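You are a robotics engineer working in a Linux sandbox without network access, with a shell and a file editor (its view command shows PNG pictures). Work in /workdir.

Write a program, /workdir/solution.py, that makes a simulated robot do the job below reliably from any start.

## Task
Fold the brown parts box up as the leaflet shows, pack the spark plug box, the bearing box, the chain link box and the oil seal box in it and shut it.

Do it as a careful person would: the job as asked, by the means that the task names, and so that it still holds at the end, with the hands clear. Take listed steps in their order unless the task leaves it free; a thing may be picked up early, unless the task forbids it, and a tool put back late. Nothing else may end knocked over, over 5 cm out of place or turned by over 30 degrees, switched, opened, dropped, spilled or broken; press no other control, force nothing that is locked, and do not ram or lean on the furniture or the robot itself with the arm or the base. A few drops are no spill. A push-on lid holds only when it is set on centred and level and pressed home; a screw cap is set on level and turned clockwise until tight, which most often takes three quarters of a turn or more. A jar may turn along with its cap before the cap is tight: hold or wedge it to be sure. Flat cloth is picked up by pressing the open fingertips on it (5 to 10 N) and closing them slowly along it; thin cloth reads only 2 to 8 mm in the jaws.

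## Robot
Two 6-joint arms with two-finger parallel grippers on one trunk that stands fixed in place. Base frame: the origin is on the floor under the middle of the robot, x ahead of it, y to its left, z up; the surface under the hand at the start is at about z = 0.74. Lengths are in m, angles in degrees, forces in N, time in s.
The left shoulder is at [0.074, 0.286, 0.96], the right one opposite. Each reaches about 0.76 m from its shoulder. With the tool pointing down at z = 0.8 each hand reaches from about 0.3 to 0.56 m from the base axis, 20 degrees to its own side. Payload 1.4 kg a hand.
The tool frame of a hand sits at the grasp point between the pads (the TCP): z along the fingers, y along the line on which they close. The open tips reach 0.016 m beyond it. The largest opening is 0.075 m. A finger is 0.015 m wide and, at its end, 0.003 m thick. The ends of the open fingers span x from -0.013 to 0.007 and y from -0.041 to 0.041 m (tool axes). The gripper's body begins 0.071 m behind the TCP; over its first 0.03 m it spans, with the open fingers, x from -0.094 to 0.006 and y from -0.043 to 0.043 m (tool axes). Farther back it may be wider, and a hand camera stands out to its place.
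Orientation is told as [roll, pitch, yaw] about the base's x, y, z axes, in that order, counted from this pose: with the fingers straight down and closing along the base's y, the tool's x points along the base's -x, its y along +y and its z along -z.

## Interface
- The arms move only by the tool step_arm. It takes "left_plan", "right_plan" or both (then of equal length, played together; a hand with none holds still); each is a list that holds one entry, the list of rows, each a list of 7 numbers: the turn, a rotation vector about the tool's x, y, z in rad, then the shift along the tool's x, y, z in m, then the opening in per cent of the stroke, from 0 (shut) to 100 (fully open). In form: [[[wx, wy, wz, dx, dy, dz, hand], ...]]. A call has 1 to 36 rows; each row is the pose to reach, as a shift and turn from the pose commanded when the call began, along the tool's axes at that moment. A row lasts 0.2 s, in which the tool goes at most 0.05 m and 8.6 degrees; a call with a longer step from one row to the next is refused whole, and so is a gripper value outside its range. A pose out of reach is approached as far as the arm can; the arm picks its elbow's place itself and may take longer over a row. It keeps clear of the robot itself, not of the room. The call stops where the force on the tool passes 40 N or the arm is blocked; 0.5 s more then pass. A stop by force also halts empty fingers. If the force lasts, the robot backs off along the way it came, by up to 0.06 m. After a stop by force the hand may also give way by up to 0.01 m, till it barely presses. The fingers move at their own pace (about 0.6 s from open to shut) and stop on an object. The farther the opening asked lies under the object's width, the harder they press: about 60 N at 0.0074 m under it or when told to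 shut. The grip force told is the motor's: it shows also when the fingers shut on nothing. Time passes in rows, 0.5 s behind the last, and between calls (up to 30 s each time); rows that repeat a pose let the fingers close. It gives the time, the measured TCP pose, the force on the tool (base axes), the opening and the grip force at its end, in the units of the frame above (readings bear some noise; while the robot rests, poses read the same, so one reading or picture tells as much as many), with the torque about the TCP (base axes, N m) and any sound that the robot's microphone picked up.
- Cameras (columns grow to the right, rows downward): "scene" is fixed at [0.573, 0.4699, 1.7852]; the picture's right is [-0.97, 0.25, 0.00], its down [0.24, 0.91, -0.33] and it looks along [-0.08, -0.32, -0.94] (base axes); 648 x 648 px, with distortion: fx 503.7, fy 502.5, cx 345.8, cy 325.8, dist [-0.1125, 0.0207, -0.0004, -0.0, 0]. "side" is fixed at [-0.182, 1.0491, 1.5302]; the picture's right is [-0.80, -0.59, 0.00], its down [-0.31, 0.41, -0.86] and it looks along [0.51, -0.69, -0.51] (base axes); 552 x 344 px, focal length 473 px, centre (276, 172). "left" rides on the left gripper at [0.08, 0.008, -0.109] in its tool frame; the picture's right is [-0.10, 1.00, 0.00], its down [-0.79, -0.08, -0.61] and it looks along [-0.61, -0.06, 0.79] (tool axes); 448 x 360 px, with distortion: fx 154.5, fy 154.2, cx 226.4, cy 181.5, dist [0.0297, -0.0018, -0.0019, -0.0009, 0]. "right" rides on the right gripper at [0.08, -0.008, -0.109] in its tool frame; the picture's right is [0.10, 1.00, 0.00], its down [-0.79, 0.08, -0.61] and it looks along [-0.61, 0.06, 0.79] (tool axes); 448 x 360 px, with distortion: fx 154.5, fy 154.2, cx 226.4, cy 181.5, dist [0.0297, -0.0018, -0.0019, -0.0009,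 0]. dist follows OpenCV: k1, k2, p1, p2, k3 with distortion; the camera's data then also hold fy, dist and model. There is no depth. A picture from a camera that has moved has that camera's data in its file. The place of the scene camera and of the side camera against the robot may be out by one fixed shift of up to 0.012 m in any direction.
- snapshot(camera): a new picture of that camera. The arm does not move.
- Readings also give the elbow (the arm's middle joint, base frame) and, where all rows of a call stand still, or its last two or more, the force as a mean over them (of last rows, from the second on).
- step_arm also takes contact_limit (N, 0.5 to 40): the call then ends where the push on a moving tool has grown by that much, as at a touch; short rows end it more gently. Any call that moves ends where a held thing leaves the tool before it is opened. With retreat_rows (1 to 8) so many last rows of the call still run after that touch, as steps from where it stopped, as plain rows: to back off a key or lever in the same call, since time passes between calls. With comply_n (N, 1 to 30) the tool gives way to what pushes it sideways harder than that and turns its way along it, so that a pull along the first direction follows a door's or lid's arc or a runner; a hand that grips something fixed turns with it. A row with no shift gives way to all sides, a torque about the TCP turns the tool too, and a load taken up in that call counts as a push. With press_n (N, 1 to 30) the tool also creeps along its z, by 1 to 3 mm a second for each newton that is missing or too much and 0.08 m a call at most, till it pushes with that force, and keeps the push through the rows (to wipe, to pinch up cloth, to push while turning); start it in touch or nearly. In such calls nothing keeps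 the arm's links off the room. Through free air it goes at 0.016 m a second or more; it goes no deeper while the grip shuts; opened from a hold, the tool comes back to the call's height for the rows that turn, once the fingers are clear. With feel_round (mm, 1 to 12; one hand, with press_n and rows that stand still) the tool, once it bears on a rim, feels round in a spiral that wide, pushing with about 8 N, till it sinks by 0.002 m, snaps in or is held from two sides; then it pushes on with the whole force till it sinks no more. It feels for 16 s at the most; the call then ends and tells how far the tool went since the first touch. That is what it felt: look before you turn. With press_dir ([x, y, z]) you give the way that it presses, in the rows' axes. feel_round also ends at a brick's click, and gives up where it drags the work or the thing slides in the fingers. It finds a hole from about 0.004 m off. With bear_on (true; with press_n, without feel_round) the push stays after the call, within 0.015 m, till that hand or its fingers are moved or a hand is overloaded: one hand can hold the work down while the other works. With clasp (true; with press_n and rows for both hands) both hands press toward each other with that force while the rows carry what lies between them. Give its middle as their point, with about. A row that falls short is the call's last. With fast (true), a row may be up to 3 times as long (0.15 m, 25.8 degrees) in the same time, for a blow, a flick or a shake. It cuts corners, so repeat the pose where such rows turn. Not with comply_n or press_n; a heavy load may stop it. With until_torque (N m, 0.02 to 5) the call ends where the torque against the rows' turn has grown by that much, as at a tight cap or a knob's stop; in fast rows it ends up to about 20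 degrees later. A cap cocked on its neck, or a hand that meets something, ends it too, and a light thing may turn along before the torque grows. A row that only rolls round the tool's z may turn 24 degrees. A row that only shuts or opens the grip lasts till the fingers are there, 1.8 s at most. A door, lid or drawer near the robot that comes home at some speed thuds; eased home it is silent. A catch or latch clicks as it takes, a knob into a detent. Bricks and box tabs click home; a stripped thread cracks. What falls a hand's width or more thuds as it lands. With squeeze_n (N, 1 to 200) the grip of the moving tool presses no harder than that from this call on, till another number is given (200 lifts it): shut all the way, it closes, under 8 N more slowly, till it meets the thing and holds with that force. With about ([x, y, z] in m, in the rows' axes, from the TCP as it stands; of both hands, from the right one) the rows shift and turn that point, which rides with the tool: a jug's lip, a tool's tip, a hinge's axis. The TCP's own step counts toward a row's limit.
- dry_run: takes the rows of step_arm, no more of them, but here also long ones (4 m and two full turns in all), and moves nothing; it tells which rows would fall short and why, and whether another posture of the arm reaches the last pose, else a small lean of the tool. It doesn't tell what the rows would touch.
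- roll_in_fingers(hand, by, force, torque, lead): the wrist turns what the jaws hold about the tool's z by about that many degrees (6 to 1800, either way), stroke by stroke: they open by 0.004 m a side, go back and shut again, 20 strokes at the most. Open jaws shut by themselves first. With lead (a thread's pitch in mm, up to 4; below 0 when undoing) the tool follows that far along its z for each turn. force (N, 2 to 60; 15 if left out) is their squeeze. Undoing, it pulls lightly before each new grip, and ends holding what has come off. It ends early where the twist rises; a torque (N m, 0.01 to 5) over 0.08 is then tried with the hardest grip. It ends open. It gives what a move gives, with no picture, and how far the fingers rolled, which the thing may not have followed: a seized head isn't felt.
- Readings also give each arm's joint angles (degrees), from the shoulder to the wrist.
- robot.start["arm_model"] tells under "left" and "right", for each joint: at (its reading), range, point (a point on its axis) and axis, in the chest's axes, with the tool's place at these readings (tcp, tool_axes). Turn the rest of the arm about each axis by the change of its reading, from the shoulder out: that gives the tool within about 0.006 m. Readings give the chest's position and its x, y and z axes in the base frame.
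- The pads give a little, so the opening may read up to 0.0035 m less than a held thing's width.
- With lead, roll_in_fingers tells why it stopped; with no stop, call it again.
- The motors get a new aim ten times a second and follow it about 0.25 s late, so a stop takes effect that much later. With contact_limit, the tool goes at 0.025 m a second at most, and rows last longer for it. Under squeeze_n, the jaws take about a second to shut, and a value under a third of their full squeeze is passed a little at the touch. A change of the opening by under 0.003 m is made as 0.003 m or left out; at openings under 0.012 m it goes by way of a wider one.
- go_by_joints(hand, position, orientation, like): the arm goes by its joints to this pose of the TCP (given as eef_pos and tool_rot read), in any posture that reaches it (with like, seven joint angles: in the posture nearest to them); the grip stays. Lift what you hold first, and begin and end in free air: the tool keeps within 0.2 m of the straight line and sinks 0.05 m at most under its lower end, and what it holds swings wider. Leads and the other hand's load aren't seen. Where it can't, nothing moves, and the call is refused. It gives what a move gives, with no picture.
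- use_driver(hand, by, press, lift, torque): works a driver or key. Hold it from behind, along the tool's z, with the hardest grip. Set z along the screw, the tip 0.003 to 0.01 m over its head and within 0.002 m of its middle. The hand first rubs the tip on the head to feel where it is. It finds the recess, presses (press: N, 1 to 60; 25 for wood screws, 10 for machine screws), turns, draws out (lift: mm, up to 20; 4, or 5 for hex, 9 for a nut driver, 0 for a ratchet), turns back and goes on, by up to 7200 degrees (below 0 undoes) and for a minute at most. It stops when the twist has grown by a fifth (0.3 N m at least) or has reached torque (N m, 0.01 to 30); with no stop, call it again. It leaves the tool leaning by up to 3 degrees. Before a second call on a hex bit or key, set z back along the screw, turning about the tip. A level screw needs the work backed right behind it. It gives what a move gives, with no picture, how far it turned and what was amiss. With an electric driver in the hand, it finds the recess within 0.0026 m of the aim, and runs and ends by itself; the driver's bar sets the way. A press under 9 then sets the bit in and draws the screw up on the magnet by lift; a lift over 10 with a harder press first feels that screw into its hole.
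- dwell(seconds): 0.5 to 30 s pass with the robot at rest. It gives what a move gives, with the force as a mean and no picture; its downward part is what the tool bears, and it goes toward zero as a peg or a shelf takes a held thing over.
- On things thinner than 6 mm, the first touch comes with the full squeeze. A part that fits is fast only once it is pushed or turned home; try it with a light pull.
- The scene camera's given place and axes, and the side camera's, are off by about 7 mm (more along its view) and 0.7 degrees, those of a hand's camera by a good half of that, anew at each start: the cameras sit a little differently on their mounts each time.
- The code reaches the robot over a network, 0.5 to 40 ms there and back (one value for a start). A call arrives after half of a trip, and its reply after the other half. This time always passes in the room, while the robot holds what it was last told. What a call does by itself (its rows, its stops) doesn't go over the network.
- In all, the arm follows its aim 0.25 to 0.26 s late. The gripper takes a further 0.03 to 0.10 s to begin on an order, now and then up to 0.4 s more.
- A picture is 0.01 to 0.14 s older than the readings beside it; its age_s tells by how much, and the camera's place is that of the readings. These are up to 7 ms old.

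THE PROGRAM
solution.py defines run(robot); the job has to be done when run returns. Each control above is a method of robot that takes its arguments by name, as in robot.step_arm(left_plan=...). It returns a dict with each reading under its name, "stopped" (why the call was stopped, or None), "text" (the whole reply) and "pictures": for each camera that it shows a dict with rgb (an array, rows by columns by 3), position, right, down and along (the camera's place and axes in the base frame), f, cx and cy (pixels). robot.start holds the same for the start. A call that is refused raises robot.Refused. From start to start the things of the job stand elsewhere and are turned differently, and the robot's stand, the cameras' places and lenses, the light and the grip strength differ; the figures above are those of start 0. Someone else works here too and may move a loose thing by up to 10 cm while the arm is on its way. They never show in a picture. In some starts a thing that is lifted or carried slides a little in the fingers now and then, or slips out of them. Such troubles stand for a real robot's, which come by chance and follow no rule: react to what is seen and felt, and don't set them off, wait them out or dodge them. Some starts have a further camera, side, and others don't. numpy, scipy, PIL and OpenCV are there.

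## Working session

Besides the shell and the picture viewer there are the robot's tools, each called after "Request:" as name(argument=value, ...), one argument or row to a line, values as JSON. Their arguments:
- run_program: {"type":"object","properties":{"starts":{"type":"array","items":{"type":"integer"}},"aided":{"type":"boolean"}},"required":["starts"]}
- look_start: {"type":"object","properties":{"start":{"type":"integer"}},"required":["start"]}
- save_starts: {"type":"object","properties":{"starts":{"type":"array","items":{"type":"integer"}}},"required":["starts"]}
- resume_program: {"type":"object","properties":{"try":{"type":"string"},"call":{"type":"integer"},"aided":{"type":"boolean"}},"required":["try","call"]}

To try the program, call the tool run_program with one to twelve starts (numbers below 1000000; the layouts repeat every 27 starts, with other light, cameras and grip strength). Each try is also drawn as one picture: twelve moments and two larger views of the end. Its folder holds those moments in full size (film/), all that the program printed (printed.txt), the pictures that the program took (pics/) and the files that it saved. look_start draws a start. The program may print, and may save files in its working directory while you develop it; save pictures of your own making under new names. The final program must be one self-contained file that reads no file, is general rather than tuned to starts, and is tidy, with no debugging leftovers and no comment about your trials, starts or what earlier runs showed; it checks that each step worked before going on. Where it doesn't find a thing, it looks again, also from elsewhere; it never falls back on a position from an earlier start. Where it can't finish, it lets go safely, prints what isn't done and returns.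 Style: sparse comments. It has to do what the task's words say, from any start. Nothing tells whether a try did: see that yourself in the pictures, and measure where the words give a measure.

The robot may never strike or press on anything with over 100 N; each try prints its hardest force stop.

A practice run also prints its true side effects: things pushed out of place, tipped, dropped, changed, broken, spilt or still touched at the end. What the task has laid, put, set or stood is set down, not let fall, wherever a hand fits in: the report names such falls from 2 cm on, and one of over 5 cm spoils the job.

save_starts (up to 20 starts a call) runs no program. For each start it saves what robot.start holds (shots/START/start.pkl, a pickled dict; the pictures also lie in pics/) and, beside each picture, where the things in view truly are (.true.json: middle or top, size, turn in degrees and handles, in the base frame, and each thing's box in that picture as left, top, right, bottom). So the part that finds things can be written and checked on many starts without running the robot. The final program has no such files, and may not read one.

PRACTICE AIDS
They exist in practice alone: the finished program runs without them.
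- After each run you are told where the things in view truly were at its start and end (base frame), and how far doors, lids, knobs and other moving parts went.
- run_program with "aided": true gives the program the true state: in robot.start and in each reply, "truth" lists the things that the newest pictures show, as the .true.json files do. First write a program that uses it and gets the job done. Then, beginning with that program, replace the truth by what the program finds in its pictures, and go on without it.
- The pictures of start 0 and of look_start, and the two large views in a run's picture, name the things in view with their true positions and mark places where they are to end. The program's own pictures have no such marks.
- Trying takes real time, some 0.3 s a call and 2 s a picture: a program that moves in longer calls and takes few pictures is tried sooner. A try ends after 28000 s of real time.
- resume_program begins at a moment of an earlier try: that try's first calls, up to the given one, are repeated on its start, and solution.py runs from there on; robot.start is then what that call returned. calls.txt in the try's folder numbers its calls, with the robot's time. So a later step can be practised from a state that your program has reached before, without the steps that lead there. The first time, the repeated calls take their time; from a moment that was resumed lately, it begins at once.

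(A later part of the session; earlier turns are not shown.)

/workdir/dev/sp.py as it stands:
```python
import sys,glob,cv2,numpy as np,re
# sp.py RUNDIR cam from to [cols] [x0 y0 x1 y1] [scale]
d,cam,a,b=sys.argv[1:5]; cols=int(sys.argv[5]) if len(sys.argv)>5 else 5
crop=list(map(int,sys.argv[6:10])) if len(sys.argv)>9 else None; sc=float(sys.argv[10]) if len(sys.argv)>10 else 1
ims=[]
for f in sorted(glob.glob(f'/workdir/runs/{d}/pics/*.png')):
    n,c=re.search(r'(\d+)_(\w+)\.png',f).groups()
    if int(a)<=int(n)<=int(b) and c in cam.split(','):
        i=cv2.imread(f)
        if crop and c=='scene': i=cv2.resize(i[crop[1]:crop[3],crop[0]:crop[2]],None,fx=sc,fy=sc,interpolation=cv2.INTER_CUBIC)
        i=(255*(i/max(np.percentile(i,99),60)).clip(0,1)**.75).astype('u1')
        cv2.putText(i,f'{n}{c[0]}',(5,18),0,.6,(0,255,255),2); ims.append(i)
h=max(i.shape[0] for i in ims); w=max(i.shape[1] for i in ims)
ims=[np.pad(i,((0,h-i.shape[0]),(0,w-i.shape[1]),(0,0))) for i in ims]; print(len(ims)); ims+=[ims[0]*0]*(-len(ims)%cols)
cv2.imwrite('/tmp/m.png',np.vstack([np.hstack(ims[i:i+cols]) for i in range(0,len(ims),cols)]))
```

View /tmp/m.png

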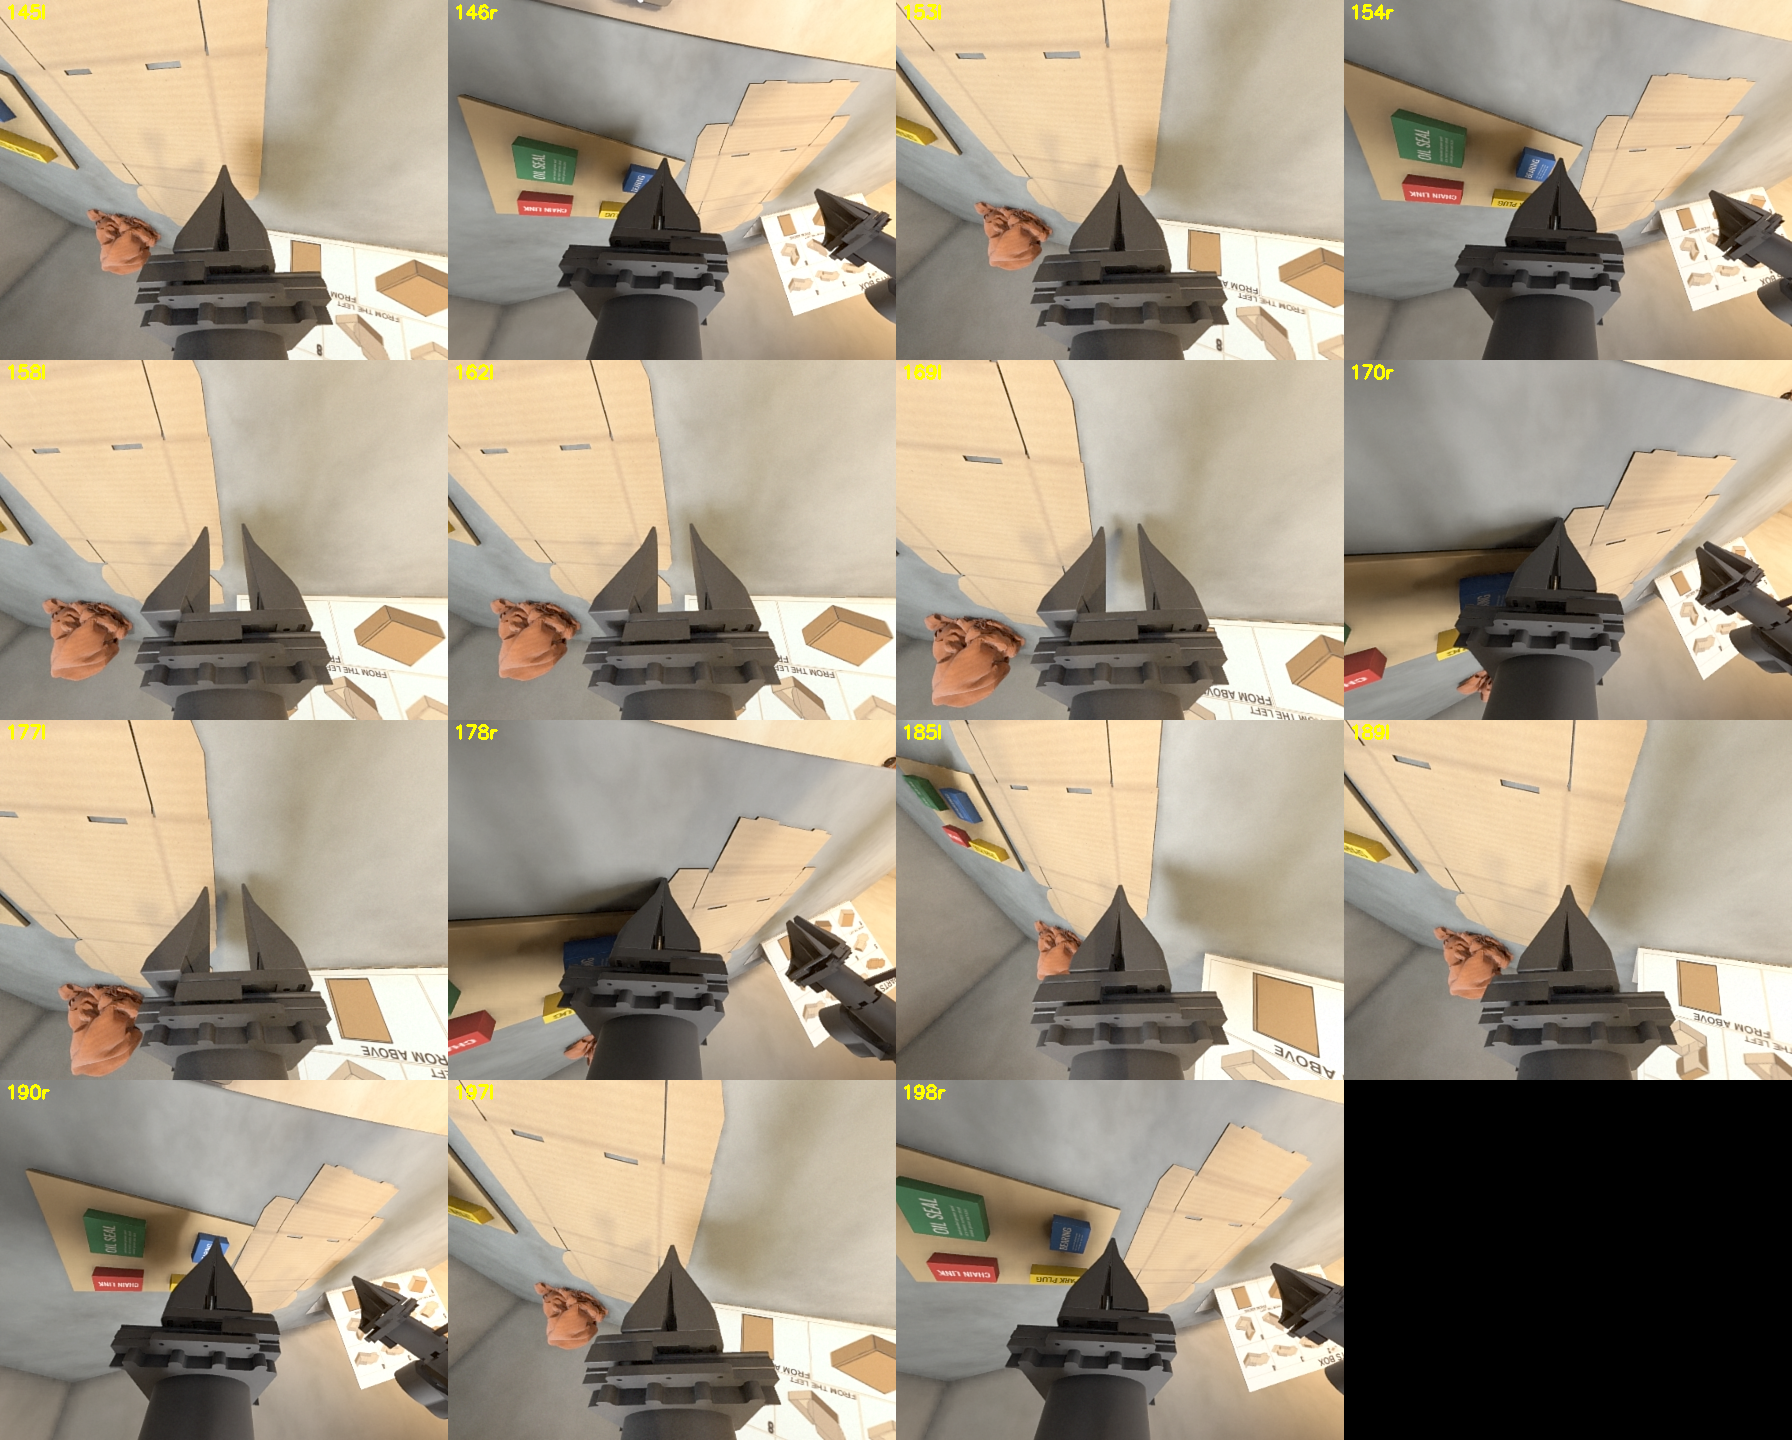

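```bash
cd /workdir && python dev/sp.py 104_start155 right 1 140 5; cat src/d_eye.py
```

```text
19
from c_arm import *  # build: drop

WARMTH, SHADE = 0, 1


def finger_points(opening, sides=(-1, 1)):
    z = np.arange(16, -72, -2.0)
    thick, rear = np.interp(-z, [-16, 0, 20, 38, 55, 71], [1.4, 3.9, 8.7, 16, 26, 26]), np.maximum(z - 19, -70)
    return np.vstack([np.c_[x + 0 * z, s * (opening / 2 + y) + 0 * z, z]
                      for s in sides for x in (8, rear, (8 + rear) / 2) for y in (0, thick)])


def corners(low, high):
    return np.array(list(itertools.product(*zip(low, high))), float)


def along_outline(outline, step):
    """Points along an anticlockwise outline, and the outward direction at each."""
    points, outward = [], []
    for a, b in zip(np.array(outline, float), np.roll(outline, -1, 0)):
        n, (dx, dy) = int(norm(b - a) / step), unit(b - a)
        points += [(*(a + (k + 0.5) / n * (b - a)), 0) for k in range(n)]
        outward += [(dy, -dx, 0)] * n
    return np.array(points), np.array(outward)


class Picture:
    """A picture with the believed pose of its camera, which may be out by slack (degrees, mm) about pivot."""

    def __init__(self, data, T, slack, pivot=None):
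        self.data, self.slack, self.pivot = data, slack, T[:3, 3] if pivot is None else pivot
        self.T, self.believed, self.change, self.cast = T, T, np.zeros(6), 0
        self.contents, self.showing = [], 0
        self.focal, self.centre = vec(data["f"], data.get("fy", data["f"])), vec(data["cx"], data["cy"])
        self.dist = data.get("dist", np.zeros(5))
        self.rgb = cv2.GaussianBlur(data["rgb"].astype("f4"), (0, 0), 0.7)
        total = self.rgb.sum(-1) + 30
        self.warmth = (self.rgb[..., 0] - self.rgb[..., 2]) / total / 0.03
        self.tones = np.dstack([self.warmth, total / cv2.GaussianBlur(total, (0, 0), 6) / 0.12])
        self.robot = np.full(total.shape, 1e6, "f4")
        self.robot[:3] = self.robot[-3:] = self.robot[:, :3] = self.robot[:, -3:] = 0

    def project(self, points, T=None):
        c = apply(inv(self.T if T is None else T), points)
        x, y = np.moveaxis(c[..., :2] / np.maximum(c[..., 2:], 1), -1, 0)
        k1, k2, p1, p2, k3 = self.dist
        r = np.minimum(x * x + y * y, 4)
        s = 1 + r * (k1 + r * (k2 + r * k3))
        return self.centre + self.focal * np.stack([x * s + 2 * p1 * x * y + p2 * (r + 2 * x * x),
                                                    y * s + p1 * (r + 2 * y * y) + 2 * p2 * x * y], -1)

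    def rays(self, pixels):
        lens = np.array([[self.focal[0], 0, self.centre[0]], [0, self.focal[1], self.centre[1]], [0, 0, 1]])
        flat = cv2.undistortPoints(np.asarray(pixels, float).reshape(-1, 1, 2), lens, vec(*self.dist))[:, 0]
        return unit(np.c_[flat, np.ones(len(flat))]) @ self.T[:3, :3].T

    def on_plane(self, pixels, z):
        rays = self.rays(pixels)
        return self.T[:3, 3] + rays * (z - self.T[2, 3]) / np.minimum(rays[:, 2:], -1e-3)

    def correct(self, change):
        self.change = change
        self.T = pose(None, self.pivot) @ nudge(change) @ pose(None, -self.pivot) @ self.believed

    def shift_by(self, D):
        D = D @ self.T @ inv(self.believed)
        self.correct(np.r_[rotvec(D[:3, :3]), apply(D, self.pivot) - self.pivot])

    def at(self, image, pixels):
        u, v = np.moveaxis(np.clip(pixels + 0.5, 0, np.array(image.shape[1::-1]) - 1).astype(int), -1, 0)
        return image[v, u]

    def hide_spheres(self, spheres):
        height, width = self.robot.shape
        grid = np.dstack(np.meshgrid(np.arange(1.5, width, 4), np.arange(1.5, height, 4)))
        centres, radii = spheres[:, :3] - self.T[:3, 3], spheres[:, 3] + 8
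        far = self.rays(grid) @ centres.T
        far = np.where((far > 0) & (norm(centres) ** 2 - far ** 2 < radii ** 2), far - radii - 20, 1e6).min(1)
        self.robot = np.minimum(self.robot, cv2.resize(far.astype("f4").reshape(grid.shape[:2]), (width, height), interpolation=cv2.INTER_NEAREST))

    def hide_hull(self, points):
        hull = cv2.convexHull(self.project(points).clip(-2000, 2000).astype("i4"))
        cv2.fillConvexPoly(self.robot, hull, 0)
        cv2.polylines(self.robot, [hull], True, 0, 7)

    def normals(self, points, outward, along):
        pixels = self.project(points)
        normal = unit(self.project(points + along) - pixels)[:, ::-1] * (1, -1)
        return pixels, normal * np.sign(((self.project(points + outward) - pixels) * normal).sum(1))[:, None]

    def steps(self, pixels, normal, reach):
        """How each tone falls across an edge, for every half pixel that the edge may lie off its place."""
        offsets = np.arange(-reach - 1, reach + 1.1, 0.5)
        grid = (pixels[:, None] + offsets[:, None] * normal[:, None]).astype("f4")
        side = 1.5 * (normal[:, None, ::-1] * (1, -1)).astype("f4")
        tones = sum(cv2.remap(self.tones, grid + k * side, None, cv2.INTER_LINEAR, borderMode=cv2.BORDER_REPLICATE)
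                    for k in (-1, 0, 1)) / 3
        return offsets[2:-2], (tones[:, :-4] - tones[:, 4:]) * (self.at(self.robot, grid[:, 2:-2]) > 0)[..., None]

    def search(self, tone, points, outward, along, middle, span, turn):
        """Where on the table an outline with a higher tone inside fits best, and how well, from 0 to 1."""
        x, y, yaw = middle
        for step, twist in ((12, 6), (4, 2), (1.5, 0.7)):
            blur = max(1, 0.55 * step * self.focal[0] / norm(self.T[:3, 3] - (x, y, TABLE)))
            fall = -2 * np.dstack(np.gradient(cv2.GaussianBlur(tone, (0, 0), 1))[::-1])
            fall *= ((self.robot > 1e5) / (norm(fall) + 1))[..., None]
            fall = cv2.GaussianBlur(fall, (0, 0), blur)
            ticks = [np.arange(-(s // step), s // step + 1) * step for s in np.broadcast_to(span, 2)]
            grid = np.array([(x + dx, y + dy, TABLE) for dx in ticks[0] for dy in ticks[1]])
            found = []
            for a in yaw + np.arange(-(turn // twist), turn // twist + 1) * twist:
                p, *directions = np.array([points, outward, along]) @ rot(Z, a).T
                normal = self.normals(p + (x, y, TABLE), *directions)[1]
                score = (self.at(fall, self.project(grid[:, None] + p)) * normal).sum(-1).mean(-1)
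                found.append((score.max(), *grid[score.argmax(), :2], a))
            (fit, x, y, yaw), span, turn = max(found), 1.2 * step, 1.2 * twist
        return flat_pose(x, y, yaw), fit


RIM_STEP = 7
RIMS = [along_outline(PANELS[name][3], RIM_STEP) for name in PANELS]
RIM_PANEL = np.concatenate([[i] * len(points) for i, (points, _) in enumerate(RIMS)])
RIM, RIM_OUT = np.vstack([points for points, _ in RIMS]) + MID * Z, np.vstack([out for _, out in RIMS])
BORDERS = np.array([np.resize(np.c_[out[:, :2], -(points * out).sum(1)][np.unique(out, True, axis=0)[1]], (6, 3))
                    for points, out in (along_outline(PANELS[name][3], 3) for name in PANELS)])


def frames_of(B, angles):
    return B @ np.array(list(fold(angles).values()))


def carry(frames, panel, points):
    return np.einsum("nij,nj->ni", frames[panel, :3, :3], points) + frames[panel, :3, 3]


def first_hit(frames, eye, targets):
    """The panel that each ray from the eye meets first, and how far off."""
    origin = np.einsum("kj,kji->ki", eye - frames[:, :3, 3], frames[:, :3, :3])
    rays = unit(targets - eye) @ frames[:, :3, :3]
    far = (MID - origin[:, 2:]) / (rays[..., 2] + 1e-9)
    hits = origin[:, None, :2] + far[..., None] * rays[..., :2]
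    inside = (hits @ BORDERS[..., :2].transpose(0, 2, 1) + BORDERS[:, None, :, 2] < 0).all(-1)
    far = np.where(inside & (far > 0), far, np.inf)
    return far.argmin(0), far.min(0)


def best_peak(offsets, steps):
    """For each row of steps, where its best peak lies and how clear it is, from 0 to 1."""
    steps = steps.clip(0)
    peak = np.pad((steps[:, 1:-1] >= steps[:, :-2]) & (steps[:, 1:-1] > steps[:, 2:]), ((0, 0), (1, 1)))
    clear = peak * steps / (1 + steps) * np.exp(-0.3 * (offsets / offsets[-1]) ** 2)
    i, k = np.arange(len(steps)), clear.argmax(1).clip(1, len(offsets) - 2)
    bend = np.maximum(2 * steps[i, k] - steps[i, k - 1] - steps[i, k + 1], 1e-6)
    return offsets[k] + (0.25 * (steps[i, k + 1] - steps[i, k - 1]) / bend).clip(-0.5, 0.5), clear[i, k]


class Edges:
    """The edges of the card that a picture should show, each with the step in tone expected across it."""

    def __init__(self, picture, frames, masked=True):
        self.picture, eye = picture, picture.T[:3, 3]
        points = carry(frames, RIM_PANEL, RIM)
        keep = picture.at(picture.robot, picture.project(points)) > (norm(points - eye) if masked else -1e3)
        panel, points = RIM_PANEL[keep], points[keep]
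        R, view, depth = frames[panel, :3, :3], unit(points - eye), norm(points - eye)
        out = np.einsum("nij,nj->ni", R, RIM_OUT[keep])
        along = cross(out, R[..., 2])
        aside = cross(along, view)
        slant = norm(aside)
        aside = unit(aside) * np.sign((aside * out).sum(1))[:, None]
        behind, far = first_hit(frames, eye, points + 5 * aside)
        faces = frames[:, :3, 2] * np.sign(((eye - frames[:, :3, 3]) * frames[:, :3, 2]).sum(1))[:, None]
        own, other, self.free = faces[panel], faces[behind], np.isinf(far)
        crease = ~self.free & (np.abs(far - depth) < 9)
        beside = eye + unit(points + 5 * aside - eye) * far.clip(0, 1e4)[:, None]
        level = ((own * other).sum(1) > 0.93) & (np.abs(((beside - points) * own).sum(1)) < 5)
        points += MID * (self.free[:, None] * own * np.sign((own * aside).sum(1))[:, None] + crease[:, None] * (own + other))
        keep = (first_hit(frames, eye, points)[1] > depth - 5) & (far > depth - 9) & ~level & (slant > 0.3)
        brighter = own[:, 2] - other[:, 2]
        self.sign = (np.sign(brighter) * (np.abs(brighter) > 0.4))[keep]
        self.panel, self.free, self.out, self.along = panel[keep], self.free[keep], aside[keep], along[keep]
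        self.points = points[keep]
        self.local = np.einsum("nj,nji->ni", self.points - frames[self.panel, :3, 3], R[keep])

    def find(self, reach):
        """Looks for each edge across its place; gives how clearly it shows, from 0 to 1."""
        if not len(self.points):
            self.target = self.normal = np.zeros((0, 2))
            self.clear = np.zeros(0)
            return self.clear
        pixels, self.normal = self.picture.normals(self.points, self.out, self.along)
        offsets, steps = self.picture.steps(pixels, self.normal, reach)
        sign = self.sign[:, None]
        shade = np.where(sign, sign * steps[..., SHADE], 0.7 * np.abs(steps[..., SHADE]))
        off, self.clear = best_peak(offsets, np.where(self.free[:, None], steps[..., WARMTH], shade))
        self.target = pixels + off[:, None] * self.normal
        return self.clear

    def misses(self, frames):
        pixels = self.picture.project(carry(frames, self.panel, self.local))
        return ((pixels - self.target) * self.normal).sum(1)

    def merit(self):
        """How well the picture bears the edges out; those that lie on one another there count once."""
        sights = self.points - self.picture.T[:3, 3]
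        overlap = (1 - cdist(unit(sights), unit(sights)) * norm(sights) / RIM_STEP).clip(0)
        return ((self.find(2) - 0.35) / overlap.sum(0)).sum()


def align(pictures, B, angles, slack=(0.001, 0.001), loose=None, reaches=(6, 3, 2)):
    """Fits the box's place, the loose hinges and the cameras' poses to the edges in the pictures."""
    loose = loose or {}
    scales = np.r_[slack[1], slack[1], slack[0], list(loose.values()), np.repeat([p.slack for p in pictures], 3)]

    def state(u):
        x = u * scales
        for picture, change in zip(pictures, x[3 + len(loose):].reshape(-1, 6)):
            picture.correct(change)
        return flat_pose(*place_of(B) + x[:3]), {**angles, **{name: angles[name] + d for name, d in zip(loose, x[3:])}}

    def misses(u):
        frames = frames_of(*state(u))
        return np.concatenate([e.misses(frames) for e in edges])

    u = np.concatenate([np.zeros(3 + len(loose)), *[picture.change for picture in pictures]]) / scales
    for reach in reaches:
        frames = frames_of(*state(u))
        edges = [Edges(picture, frames) for picture in pictures]
        trust = (np.concatenate([e.find(reach) for e in edges]) - 0.25).clip(0)
        miss = misses(u)
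        J = np.array([misses(u + 0.01 * d) - miss for d in np.eye(len(u))]).T / 0.01
        step = np.zeros(len(u))
        for width in np.geomspace(reach, max(0.7, reach / 4), 6):
            weight = 0.5 * trust / (1 + ((miss + J @ step) / width) ** 2) ** 2
            step = -np.linalg.solve(J.T * weight @ J + np.eye(len(u)), J.T * weight @ miss + u)
        u += step
    return state(u)


def finger_edges(opening):
    """Points on the fingers' outline as the hand's camera sees it, with the outward and the running direction."""
    outer = [(8.4, 1.35, 14), (8.5, 2.65, 8), (8.6, 3.9, 0), (8.7, 4.95, -6), (8.8, 5.85, -12), (8.9, 8.65, -20),
             (9, 12.35, -29), (9.1, 15.95, -38)]
    inner = [(-6.1, 0, 13), (-11.4, 0, 7), (-16.6, 0, 1), (-20.6, 0, -5), (-24.4, 0, -11), (-28.3, 0, -17), (-32.2, 0, -23)]
    rows = [((6, y, 17), Z, Y) for y in (0.9, 1.3)]
    for line, outward in ((outer, Y), (inner * int(opening > 40), -Y)):
        for a, b in zip(np.array(line), line[1:]):
            rows += [(a + t * (b - a), outward, unit(b - a)) for t in (0, 0.33, 0.66)]
    rows = np.array(rows) + [Y * opening / 2, 0 * Y, 0 * Y]
    return np.vstack([rows, rows * (1, -1, 1)]).transpose(1, 0, 2)


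def fit_mount(told, shots):
    """The camera's pose in the tool frame, from the fingers in its pictures; shots holds (data, opening)."""
    pictures = [(Picture(data, told, None), *finger_edges(opening)) for data, opening in shots]
    x = np.zeros(6)
    for reach in (10, 6, 3, 2):
        found = []
        for picture, points, outward, along in pictures:
            picture.T = told @ nudge(x)
            pixels, normal = picture.normals(points, outward, along)
            offsets, steps = picture.steps(pixels, normal, reach)
            off, clear = best_peak(offsets, -steps[..., SHADE])
            found.append((picture, points, pixels + off[:, None] * normal, normal * (clear > 0.55)[:, None]))

        def misses(x):
            return np.concatenate([((picture.project(points, told @ nudge(x)) - target) * normal).sum(1)
                                   for picture, points, target, normal in found] + [x * (3, 3, 3, 0.08, 0.08, 0.08)])

        x = least_squares(misses, x, loss="soft_l1", f_scale=0.4).x
    return told @ nudge(x)
```

View /tmp/m.png

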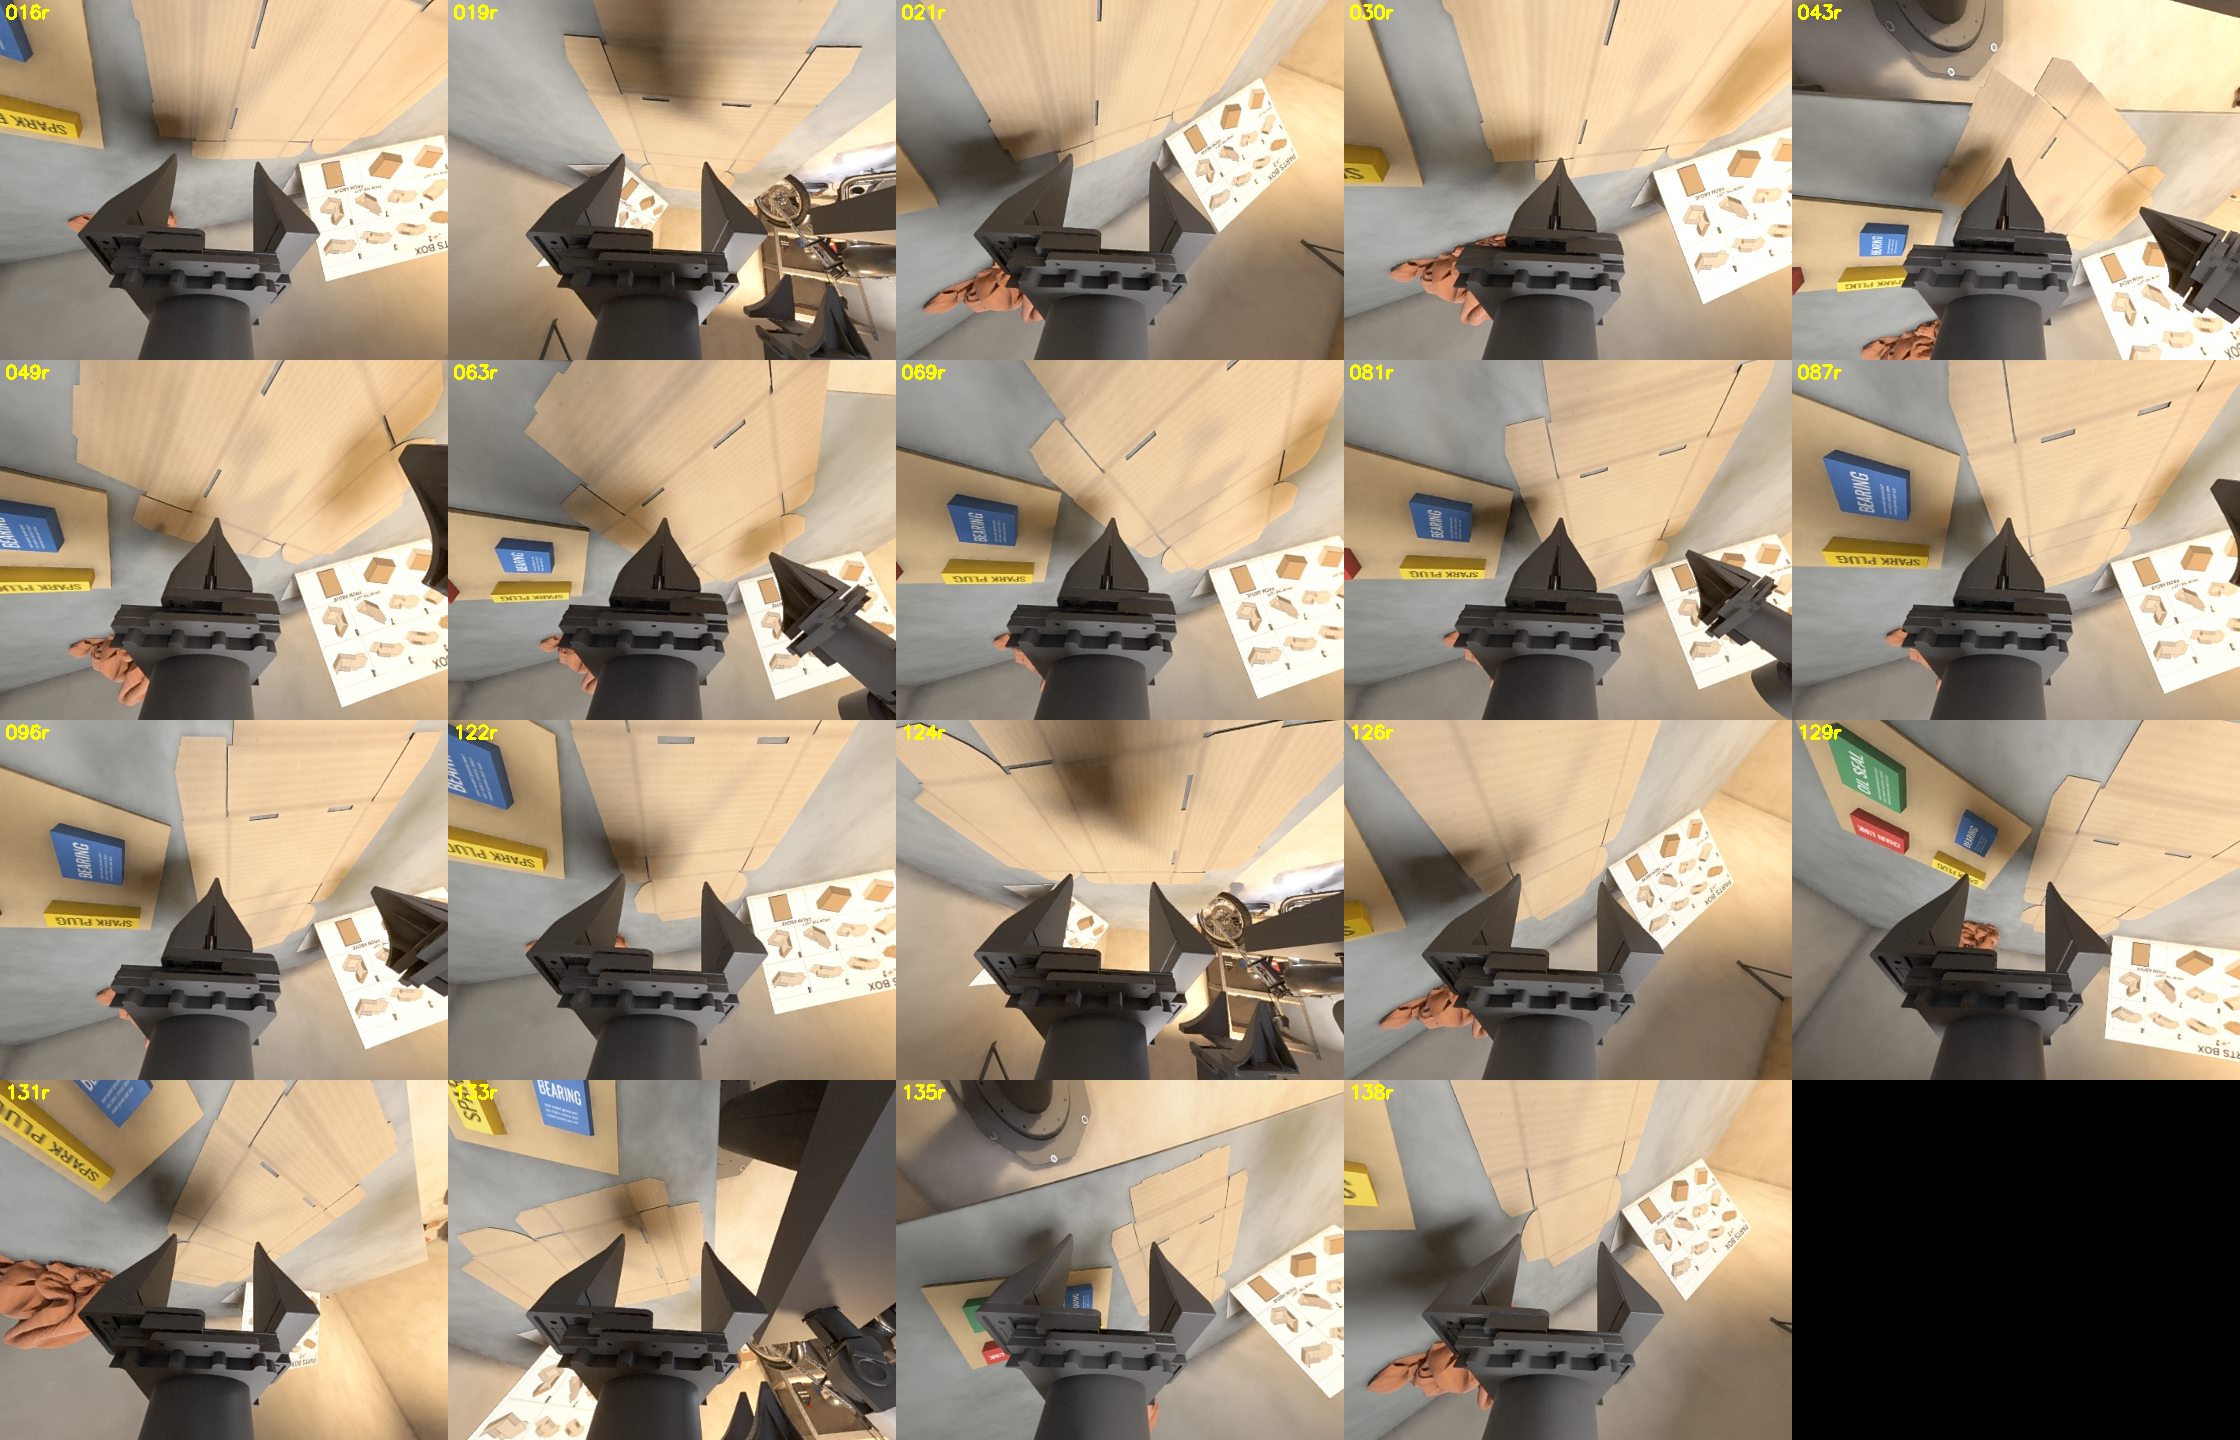

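Request:
save_starts(
  starts=[155,151],
)

```text
shots/155: start.pkl, pics/000_scene.true.json, pics/000_right.true.json, pics/000_left.true.json, pics/000_side.true.json
shots/151: start.pkl, pics/000_scene.true.json, pics/000_right.true.json, pics/000_left.true.json, pics/000_side.true.json
```

```bash
cd /workdir && cat runs/104_start155/pics/126_right.json; echo; ls runs/104_start155/pics | head -30 | tr '\n' ' '; ls shots | tr '\n' ' '; cat src/e_table.py
```

```text
{"position": [0.3701, 0.0199, 0.9085], "right": [-0.1016, 0.7761, 0.6224], "down": [0.5602, -0.4724, 0.6805], "along": [0.8221, 0.4178, -0.3867], "f": 154.5, "cx": 226.4, "cy": 181.5, "fy": 154.2, "dist": [0.0297, -0.0018, -0.0019, -0.0009, 0], "model": "radial", "age_s": 0.039}
000_left.json 000_left.png 000_right.json 000_right.png 000_scene.json 000_scene.png 000_side.json 000_side.png 004_scene.json 004_scene.png 005_scene.json 005_scene.png 007_left.json 007_left.png 010_left.json 010_left.png 012_left.json 012_left.png 016_right.json 016_right.png 019_right.json 019_right.png 021_right.json 021_right.png 024_scene.json 024_scene.png 028_scene.json 028_scene.png 029_left.json 029_left.png 0 1 10 11 12 13 14 15 151 155 16 17 18 19 2 20 21 22 23 24 25 26 27 28 29 3 30 31 32 33 34 35 36 37 38 39 4 5 6 7 8 9 from d_eye import *  # build: drop

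BOARD, BOARD_THICK = (180, 240), 9
LEAFLET, LEAFLET_LEAN = (305, 428), 30
ITEMS = {"bearing box": (46, 46, 18), "spark plug box": (23, 88, 22),
         "chain link box": (36, 60, 18), "oil seal box": (50, 54, 17)}
HUES = {"bearing box": (-0.33, 0.4), "spark plug box": (0.18, -0.9), "chain link box": (0.88, -0.13),
        "oil seal box": (-0.42, -0.36), "rag": (0.72, -0.5), "card": (0.19, -0.31), "dim card": (0.33, -0.52),
        "dark card": (0.48, -0.8), "grey": (0, -0.03)}
PALEST = {"bearing box": 0.5, "oil seal box": 0.6, "chain link box": 0.65}


def rectangle(a, b):
    return [(-a / 2, -b / 2), (a / 2, -b / 2), (a / 2, b / 2), (-a / 2, b / 2)]


def find_card(picture, B, angles, span, turn):
    """Searches round B for the card's outline against the table."""
    edges = Edges(picture, frames_of(B, angles), masked=False)
    pick = np.flatnonzero(edges.free)
    pick = pick[::max(1, len(pick) // 70)]
    local = apply(inv(B), edges.points[pick]), edges.out[pick] @ B[:3, :3], edges.along[pick] @ B[:3, :3]
    return picture.search(picture.warmth, *local, place_of(B), span, turn)


def find_board(picture):
    points, outward = along_outline(rectangle(*BOARD), 15)
    return picture.search(picture.warmth, points + 7 * Z, outward, cross(outward, Z), (450, -230, 0), (200, 240), 90)


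def find_leaflet(picture):
    """Leaves the top edge out, which a cupboard may hide."""
    points, outward = along_outline(rectangle(*LEAFLET), 20)
    points, outward = points[points[:, 0] < 100], outward[points[:, 0] < 100]
    paper, R = cv2.morphologyEx(np.log(picture.rgb[..., 1] + 10) / 0.2, cv2.MORPH_CLOSE, np.ones((5, 5))), rot(Y, LEAFLET_LEAN - 90)
    return picture.search(paper, (points + (LEAFLET[0] / 2, 0, 0)) @ R.T, outward @ R.T, cross(outward, Z) @ R.T,
                          (650, 560, 0), (190, 230), 42)


def find_table_edge(picture):
    """The farthest line across the whole view at which the table may end toward the robot."""
    xs = np.arange(160, 350, 3.0)
    grid = np.dstack([*np.meshgrid(xs, np.arange(-350, 650, 10.0)), np.full((100, len(xs)), TABLE)])
    pixels = picture.project(grid)
    tones = picture.at(picture.tones, pixels)
    steps = cv2.dilate(norm(tones[:, 3:] - tones[:, :-3]), np.ones((1, 3)))
    strength = np.ma.median(np.ma.masked_where(picture.at(picture.robot, pixels)[:, 3:] < 1e5, steps), 0).filled(0)
    return xs[3:][strength >= min(1.2, 0.7 * strength.max())].max() - 8


def hues(picture):
    logs = np.log(picture.rgb + 10)
    return logs[..., [0, 2]] - logs[..., 1:2]


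def colour_cast(picture, B):
    """How far the flat blank's hue in a picture lies off that of card."""
    pixels = picture.project(apply(B, [(x, y, THICK) for x in range(-80, 81, 10) for y in range(-160, 240, 10)]))
    return np.median(picture.at(hues(picture), pixels[picture.at(picture.robot, pixels) > 1e5]), 0) - HUES["card"]


def likeness(picture, name):
    """For each pixel, from -1 to 1, how much more it has a thing's colour than any other."""
    hue = hues(picture) - picture.cast
    colours = {key: vec(*colour) for key, colour in HUES.items()}
    own = colours.pop(name)
    nearest = own * (hue @ own / (own @ own)).clip(PALEST.get(name, 1), 1.5)[..., None]
    other = np.min([norm(hue - colour) for colour in colours.values()], 0)
    return ((other - norm(hue - nearest)) / 0.12).clip(-0.7, 1) * (picture.robot > 1e5)


def patches(like):
    """The outlines of the patches of a colour, the largest first."""
    mask = cv2.morphologyEx((cv2.GaussianBlur(like, (0, 0), 1.2) > 0.25).astype("u1"), cv2.MORPH_CLOSE, np.ones((3, 3)))
    contours = cv2.findContours(mask, cv2.RETR_EXTERNAL, cv2.CHAIN_APPROX_NONE)[0]
    return [c[:, 0] for c in sorted(contours, key=cv2.contourArea, reverse=True)[:8]]


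def find_rag(picture):
    """A sphere round the rag, if there is one."""
    redness = (hues(picture) - picture.cast)[..., 0] * (picture.robot > 1e5)
    for patch in patches(redness - 0.27)[:1]:
        (x, y), radius = cv2.minEnclosingCircle(picture.on_plane(patch, TABLE + 20)[:, :2].astype("f4"))
        if 60 < radius < 220:
            return vec(x, y, TABLE, 0.9 * radius)
    return vec(0, 0, 0, 0)


def find_item(picture, name, floor, near=None):
    """The pose and the extents (short, long, high) of a small box that lies on whatever has the height floor(x, y)."""
    like, (a, b, c), found = likeness(picture, name), ITEMS[name], []
    for patch in patches(like):
        middle = (patch.min(0) + patch.max(0)) // 2
        x, y, z = picture.on_plane(middle, TABLE + 20)[0]
        scale = picture.focal[0] / norm(picture.T[:3, 3] - (x, y, z))
        area = cv2.contourArea(cv2.convexHull(patch)) / scale ** 2
        if not (0.25 * a * c < area < 8 * a * b and 150 < x < 850 and abs(y) < 650) or (near is not None and norm(near[:2] - (x, y)) > 130):
            continue
        low = (middle - 1.3 * b * scale).astype(int).clip(0)
        window = like[low[1]:middle[1] + int(1.3 * b * scale), low[0]:middle[0] + int(1.3 * b * scale)]
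        for size, likely in (((a, b, c), 1), ((c, b, a), 0.7), ((c, a, b), 0.6))[:3 if scale > 0.55 else 1]:
            shape = corners((-size[0] / 2, -size[1] / 2, 0), (size[0] / 2, size[1] / 2, size[2]))

            def cover(u):
                hull = cv2.convexHull((16 * (picture.project(apply(flat_pose(*u, floor(x, y)), shape)) - low)).astype("i4"))
                return cv2.fillConvexPoly(np.zeros(window.shape, "u1"), hull, 255, cv2.LINE_AA, 4)

            def misfit(u):
                return -(cover(u) * window).sum() / 255

            start = min((vec(x, y, yaw) for yaw in range(0, 180, 15)), key=misfit)
            for step in (8, 3):
                simplex = start + np.vstack([np.zeros(3), np.diag([step, step, 2 * step])])
                start = minimize(misfit, start, method="Nelder-Mead", options={"initial_simplex": simplex, "xatol": 0.4, "fatol": 9}).x
            inside = cover(start)
            ring = cv2.dilate(inside, np.ones((3, 3)), iterations=max(2, int(8 * scale))) - inside
            contrast = np.average(window.clip(0), weights=inside + 1e-9) - np.average(window.clip(0), weights=ring + 1e-9)
            if contrast > 0.35:
                found.append((likely * misfit(start) / scale ** 2, flat_pose(*start, floor(x, y)), vec(*size)))
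    return min(found, key=lambda f: f[0])[1:] if found else None
```

Request:
save_starts(
  starts=[124,125,126,127,128,129,130,131,132,133,134,135,136,137,138,139,140,141,142,143],
)

```text
shots/124: start.pkl, pics/000_scene.true.json, pics/000_right.true.json, pics/000_left.true.json, pics/000_side.true.json
shots/125: start.pkl, pics/000_scene.true.json, pics/000_right.true.json, pics/000_left.true.json, pics/000_side.true.json
shots/126: start.pkl, pics/000_scene.true.json, pics/000_right.true.json, pics/000_left.true.json, pics/000_side.true.json
shots/127: start.pkl, pics/000_scene.true.json, pics/000_right.true.json, pics/000_left.true.json, pics/000_side.true.json
shots/128: start.pkl, pics/000_scene.true.json, pics/000_right.true.json, pics/000_left.true.json, pics/000_side.true.json
shots/129: start.pkl, pics/000_scene.true.json, pics/000_right.true.json, pics/000_left.true.json, pics/000_side.true.json
shots/130: start.pkl, pics/000_scene.true.json, pics/000_right.true.json, pics/000_left.true.json, pics/000_side.true.json
shots/131: start.pkl, pics/000_scene.true.json, pics/000_right.true.json, pics/000_left.true.json, pics/000_side.true.json
shots/132: start.pkl, pics/000_scene.true.json, pics/000_right.true.json, pics/000_left.true.json, pics/000_side.true.json
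shots/133: start.pkl, pics/000_scene.true.json, pics/000_right.true.json, pics/000_left.true.json, pics/000_side.true.json
shots/134: start.pkl, pics/000_scene.true.json, pics/000_right.true.json, pics/000_left.true.json, pics/000_side.true.json
shots/135: start.pkl, pics/000_scene.true.json, pics/000_right.true.json, pics/000_left.true.json, pics/000_side.true.json
shots/136: start.pkl, pics/000_scene.true.json, pics/000_right.true.json, pics/000_left.true.json, pics/000_side.true.json
shots/137: start.pkl, pics/000_scene.true.json, pics/000_right.true.json, pics/000_left.true.json, pics/000_side.true.json
shots/138: start.pkl, pics/000_scene.true.json, pics/000_right.true.json, pics/000_left.true.json, pics/000_side.true.json
shots/139: start.pkl, pics/000_scene.true.json, pics/000_right.true.json, pics/000_left.true.json, pics/000_side.true.json
shots/140: start.pkl, pics/000_scene.true.json, pics/000_right.true.json, pics/000_left.true.json, pics/000_side.true.json
shots/141: start.pkl, pics/000_scene.true.json, pics/000_right.true.json, pics/000_left.true.json, pics/000_side.true.json
shots/142: start.pkl, pics/000_scene.true.json, pics/000_right.true.json, pics/000_left.true.json, pics/000_side.true.json
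shots/143: start.pkl, pics/000_scene.true.json, pics/000_right.true.json, pics/000_left.true.json, pics/000_side.true.json
```

Request:
save_starts(
  starts=[144,145,146,147,148,149,150,152,153,154,156,157,171,172],
)

```text
shots/144: start.pkl, pics/000_scene.true.json, pics/000_right.true.json, pics/000_left.true.json, pics/000_side.true.json
shots/145: start.pkl, pics/000_scene.true.json, pics/000_right.true.json, pics/000_left.true.json, pics/000_side.true.json
shots/146: start.pkl, pics/000_scene.true.json, pics/000_right.true.json, pics/000_left.true.json, pics/000_side.true.json
shots/147: start.pkl, pics/000_scene.true.json, pics/000_right.true.json, pics/000_left.true.json, pics/000_side.true.json
shots/148: start.pkl, pics/000_scene.true.json, pics/000_right.true.json, pics/000_left.true.json, pics/000_side.true.json
shots/149: start.pkl, pics/000_scene.true.json, pics/000_right.true.json, pics/000_left.true.json, pics/000_side.true.json
shots/150: start.pkl, pics/000_scene.true.json, pics/000_right.true.json, pics/000_left.true.json, pics/000_side.true.json
shots/152: start.pkl, pics/000_scene.true.json, pics/000_right.true.json, pics/000_left.true.json, pics/000_side.true.json
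shots/153: start.pkl, pics/000_scene.true.json, pics/000_right.true.json, pics/000_left.true.json, pics/000_side.true.json
shots/154: start.pkl, pics/000_scene.true.json, pics/000_right.true.json, pics/000_left.true.json, pics/000_side.true.json
shots/156: start.pkl, pics/000_scene.true.json, pics/000_right.true.json, pics/000_left.true.json, pics/000_side.true.json
shots/157: start.pkl, pics/000_scene.true.json, pics/000_right.true.json, pics/000_left.true.json, pics/000_side.true.json
shots/171: start.pkl, pics/000_scene.true.json, pics/000_right.true.json, pics/000_left.true.json, pics/000_side.true.json
shots/172: start.pkl, pics/000_scene.true.json, pics/000_right.true.json, pics/000_left.true.json, pics/000_side.true.json
```

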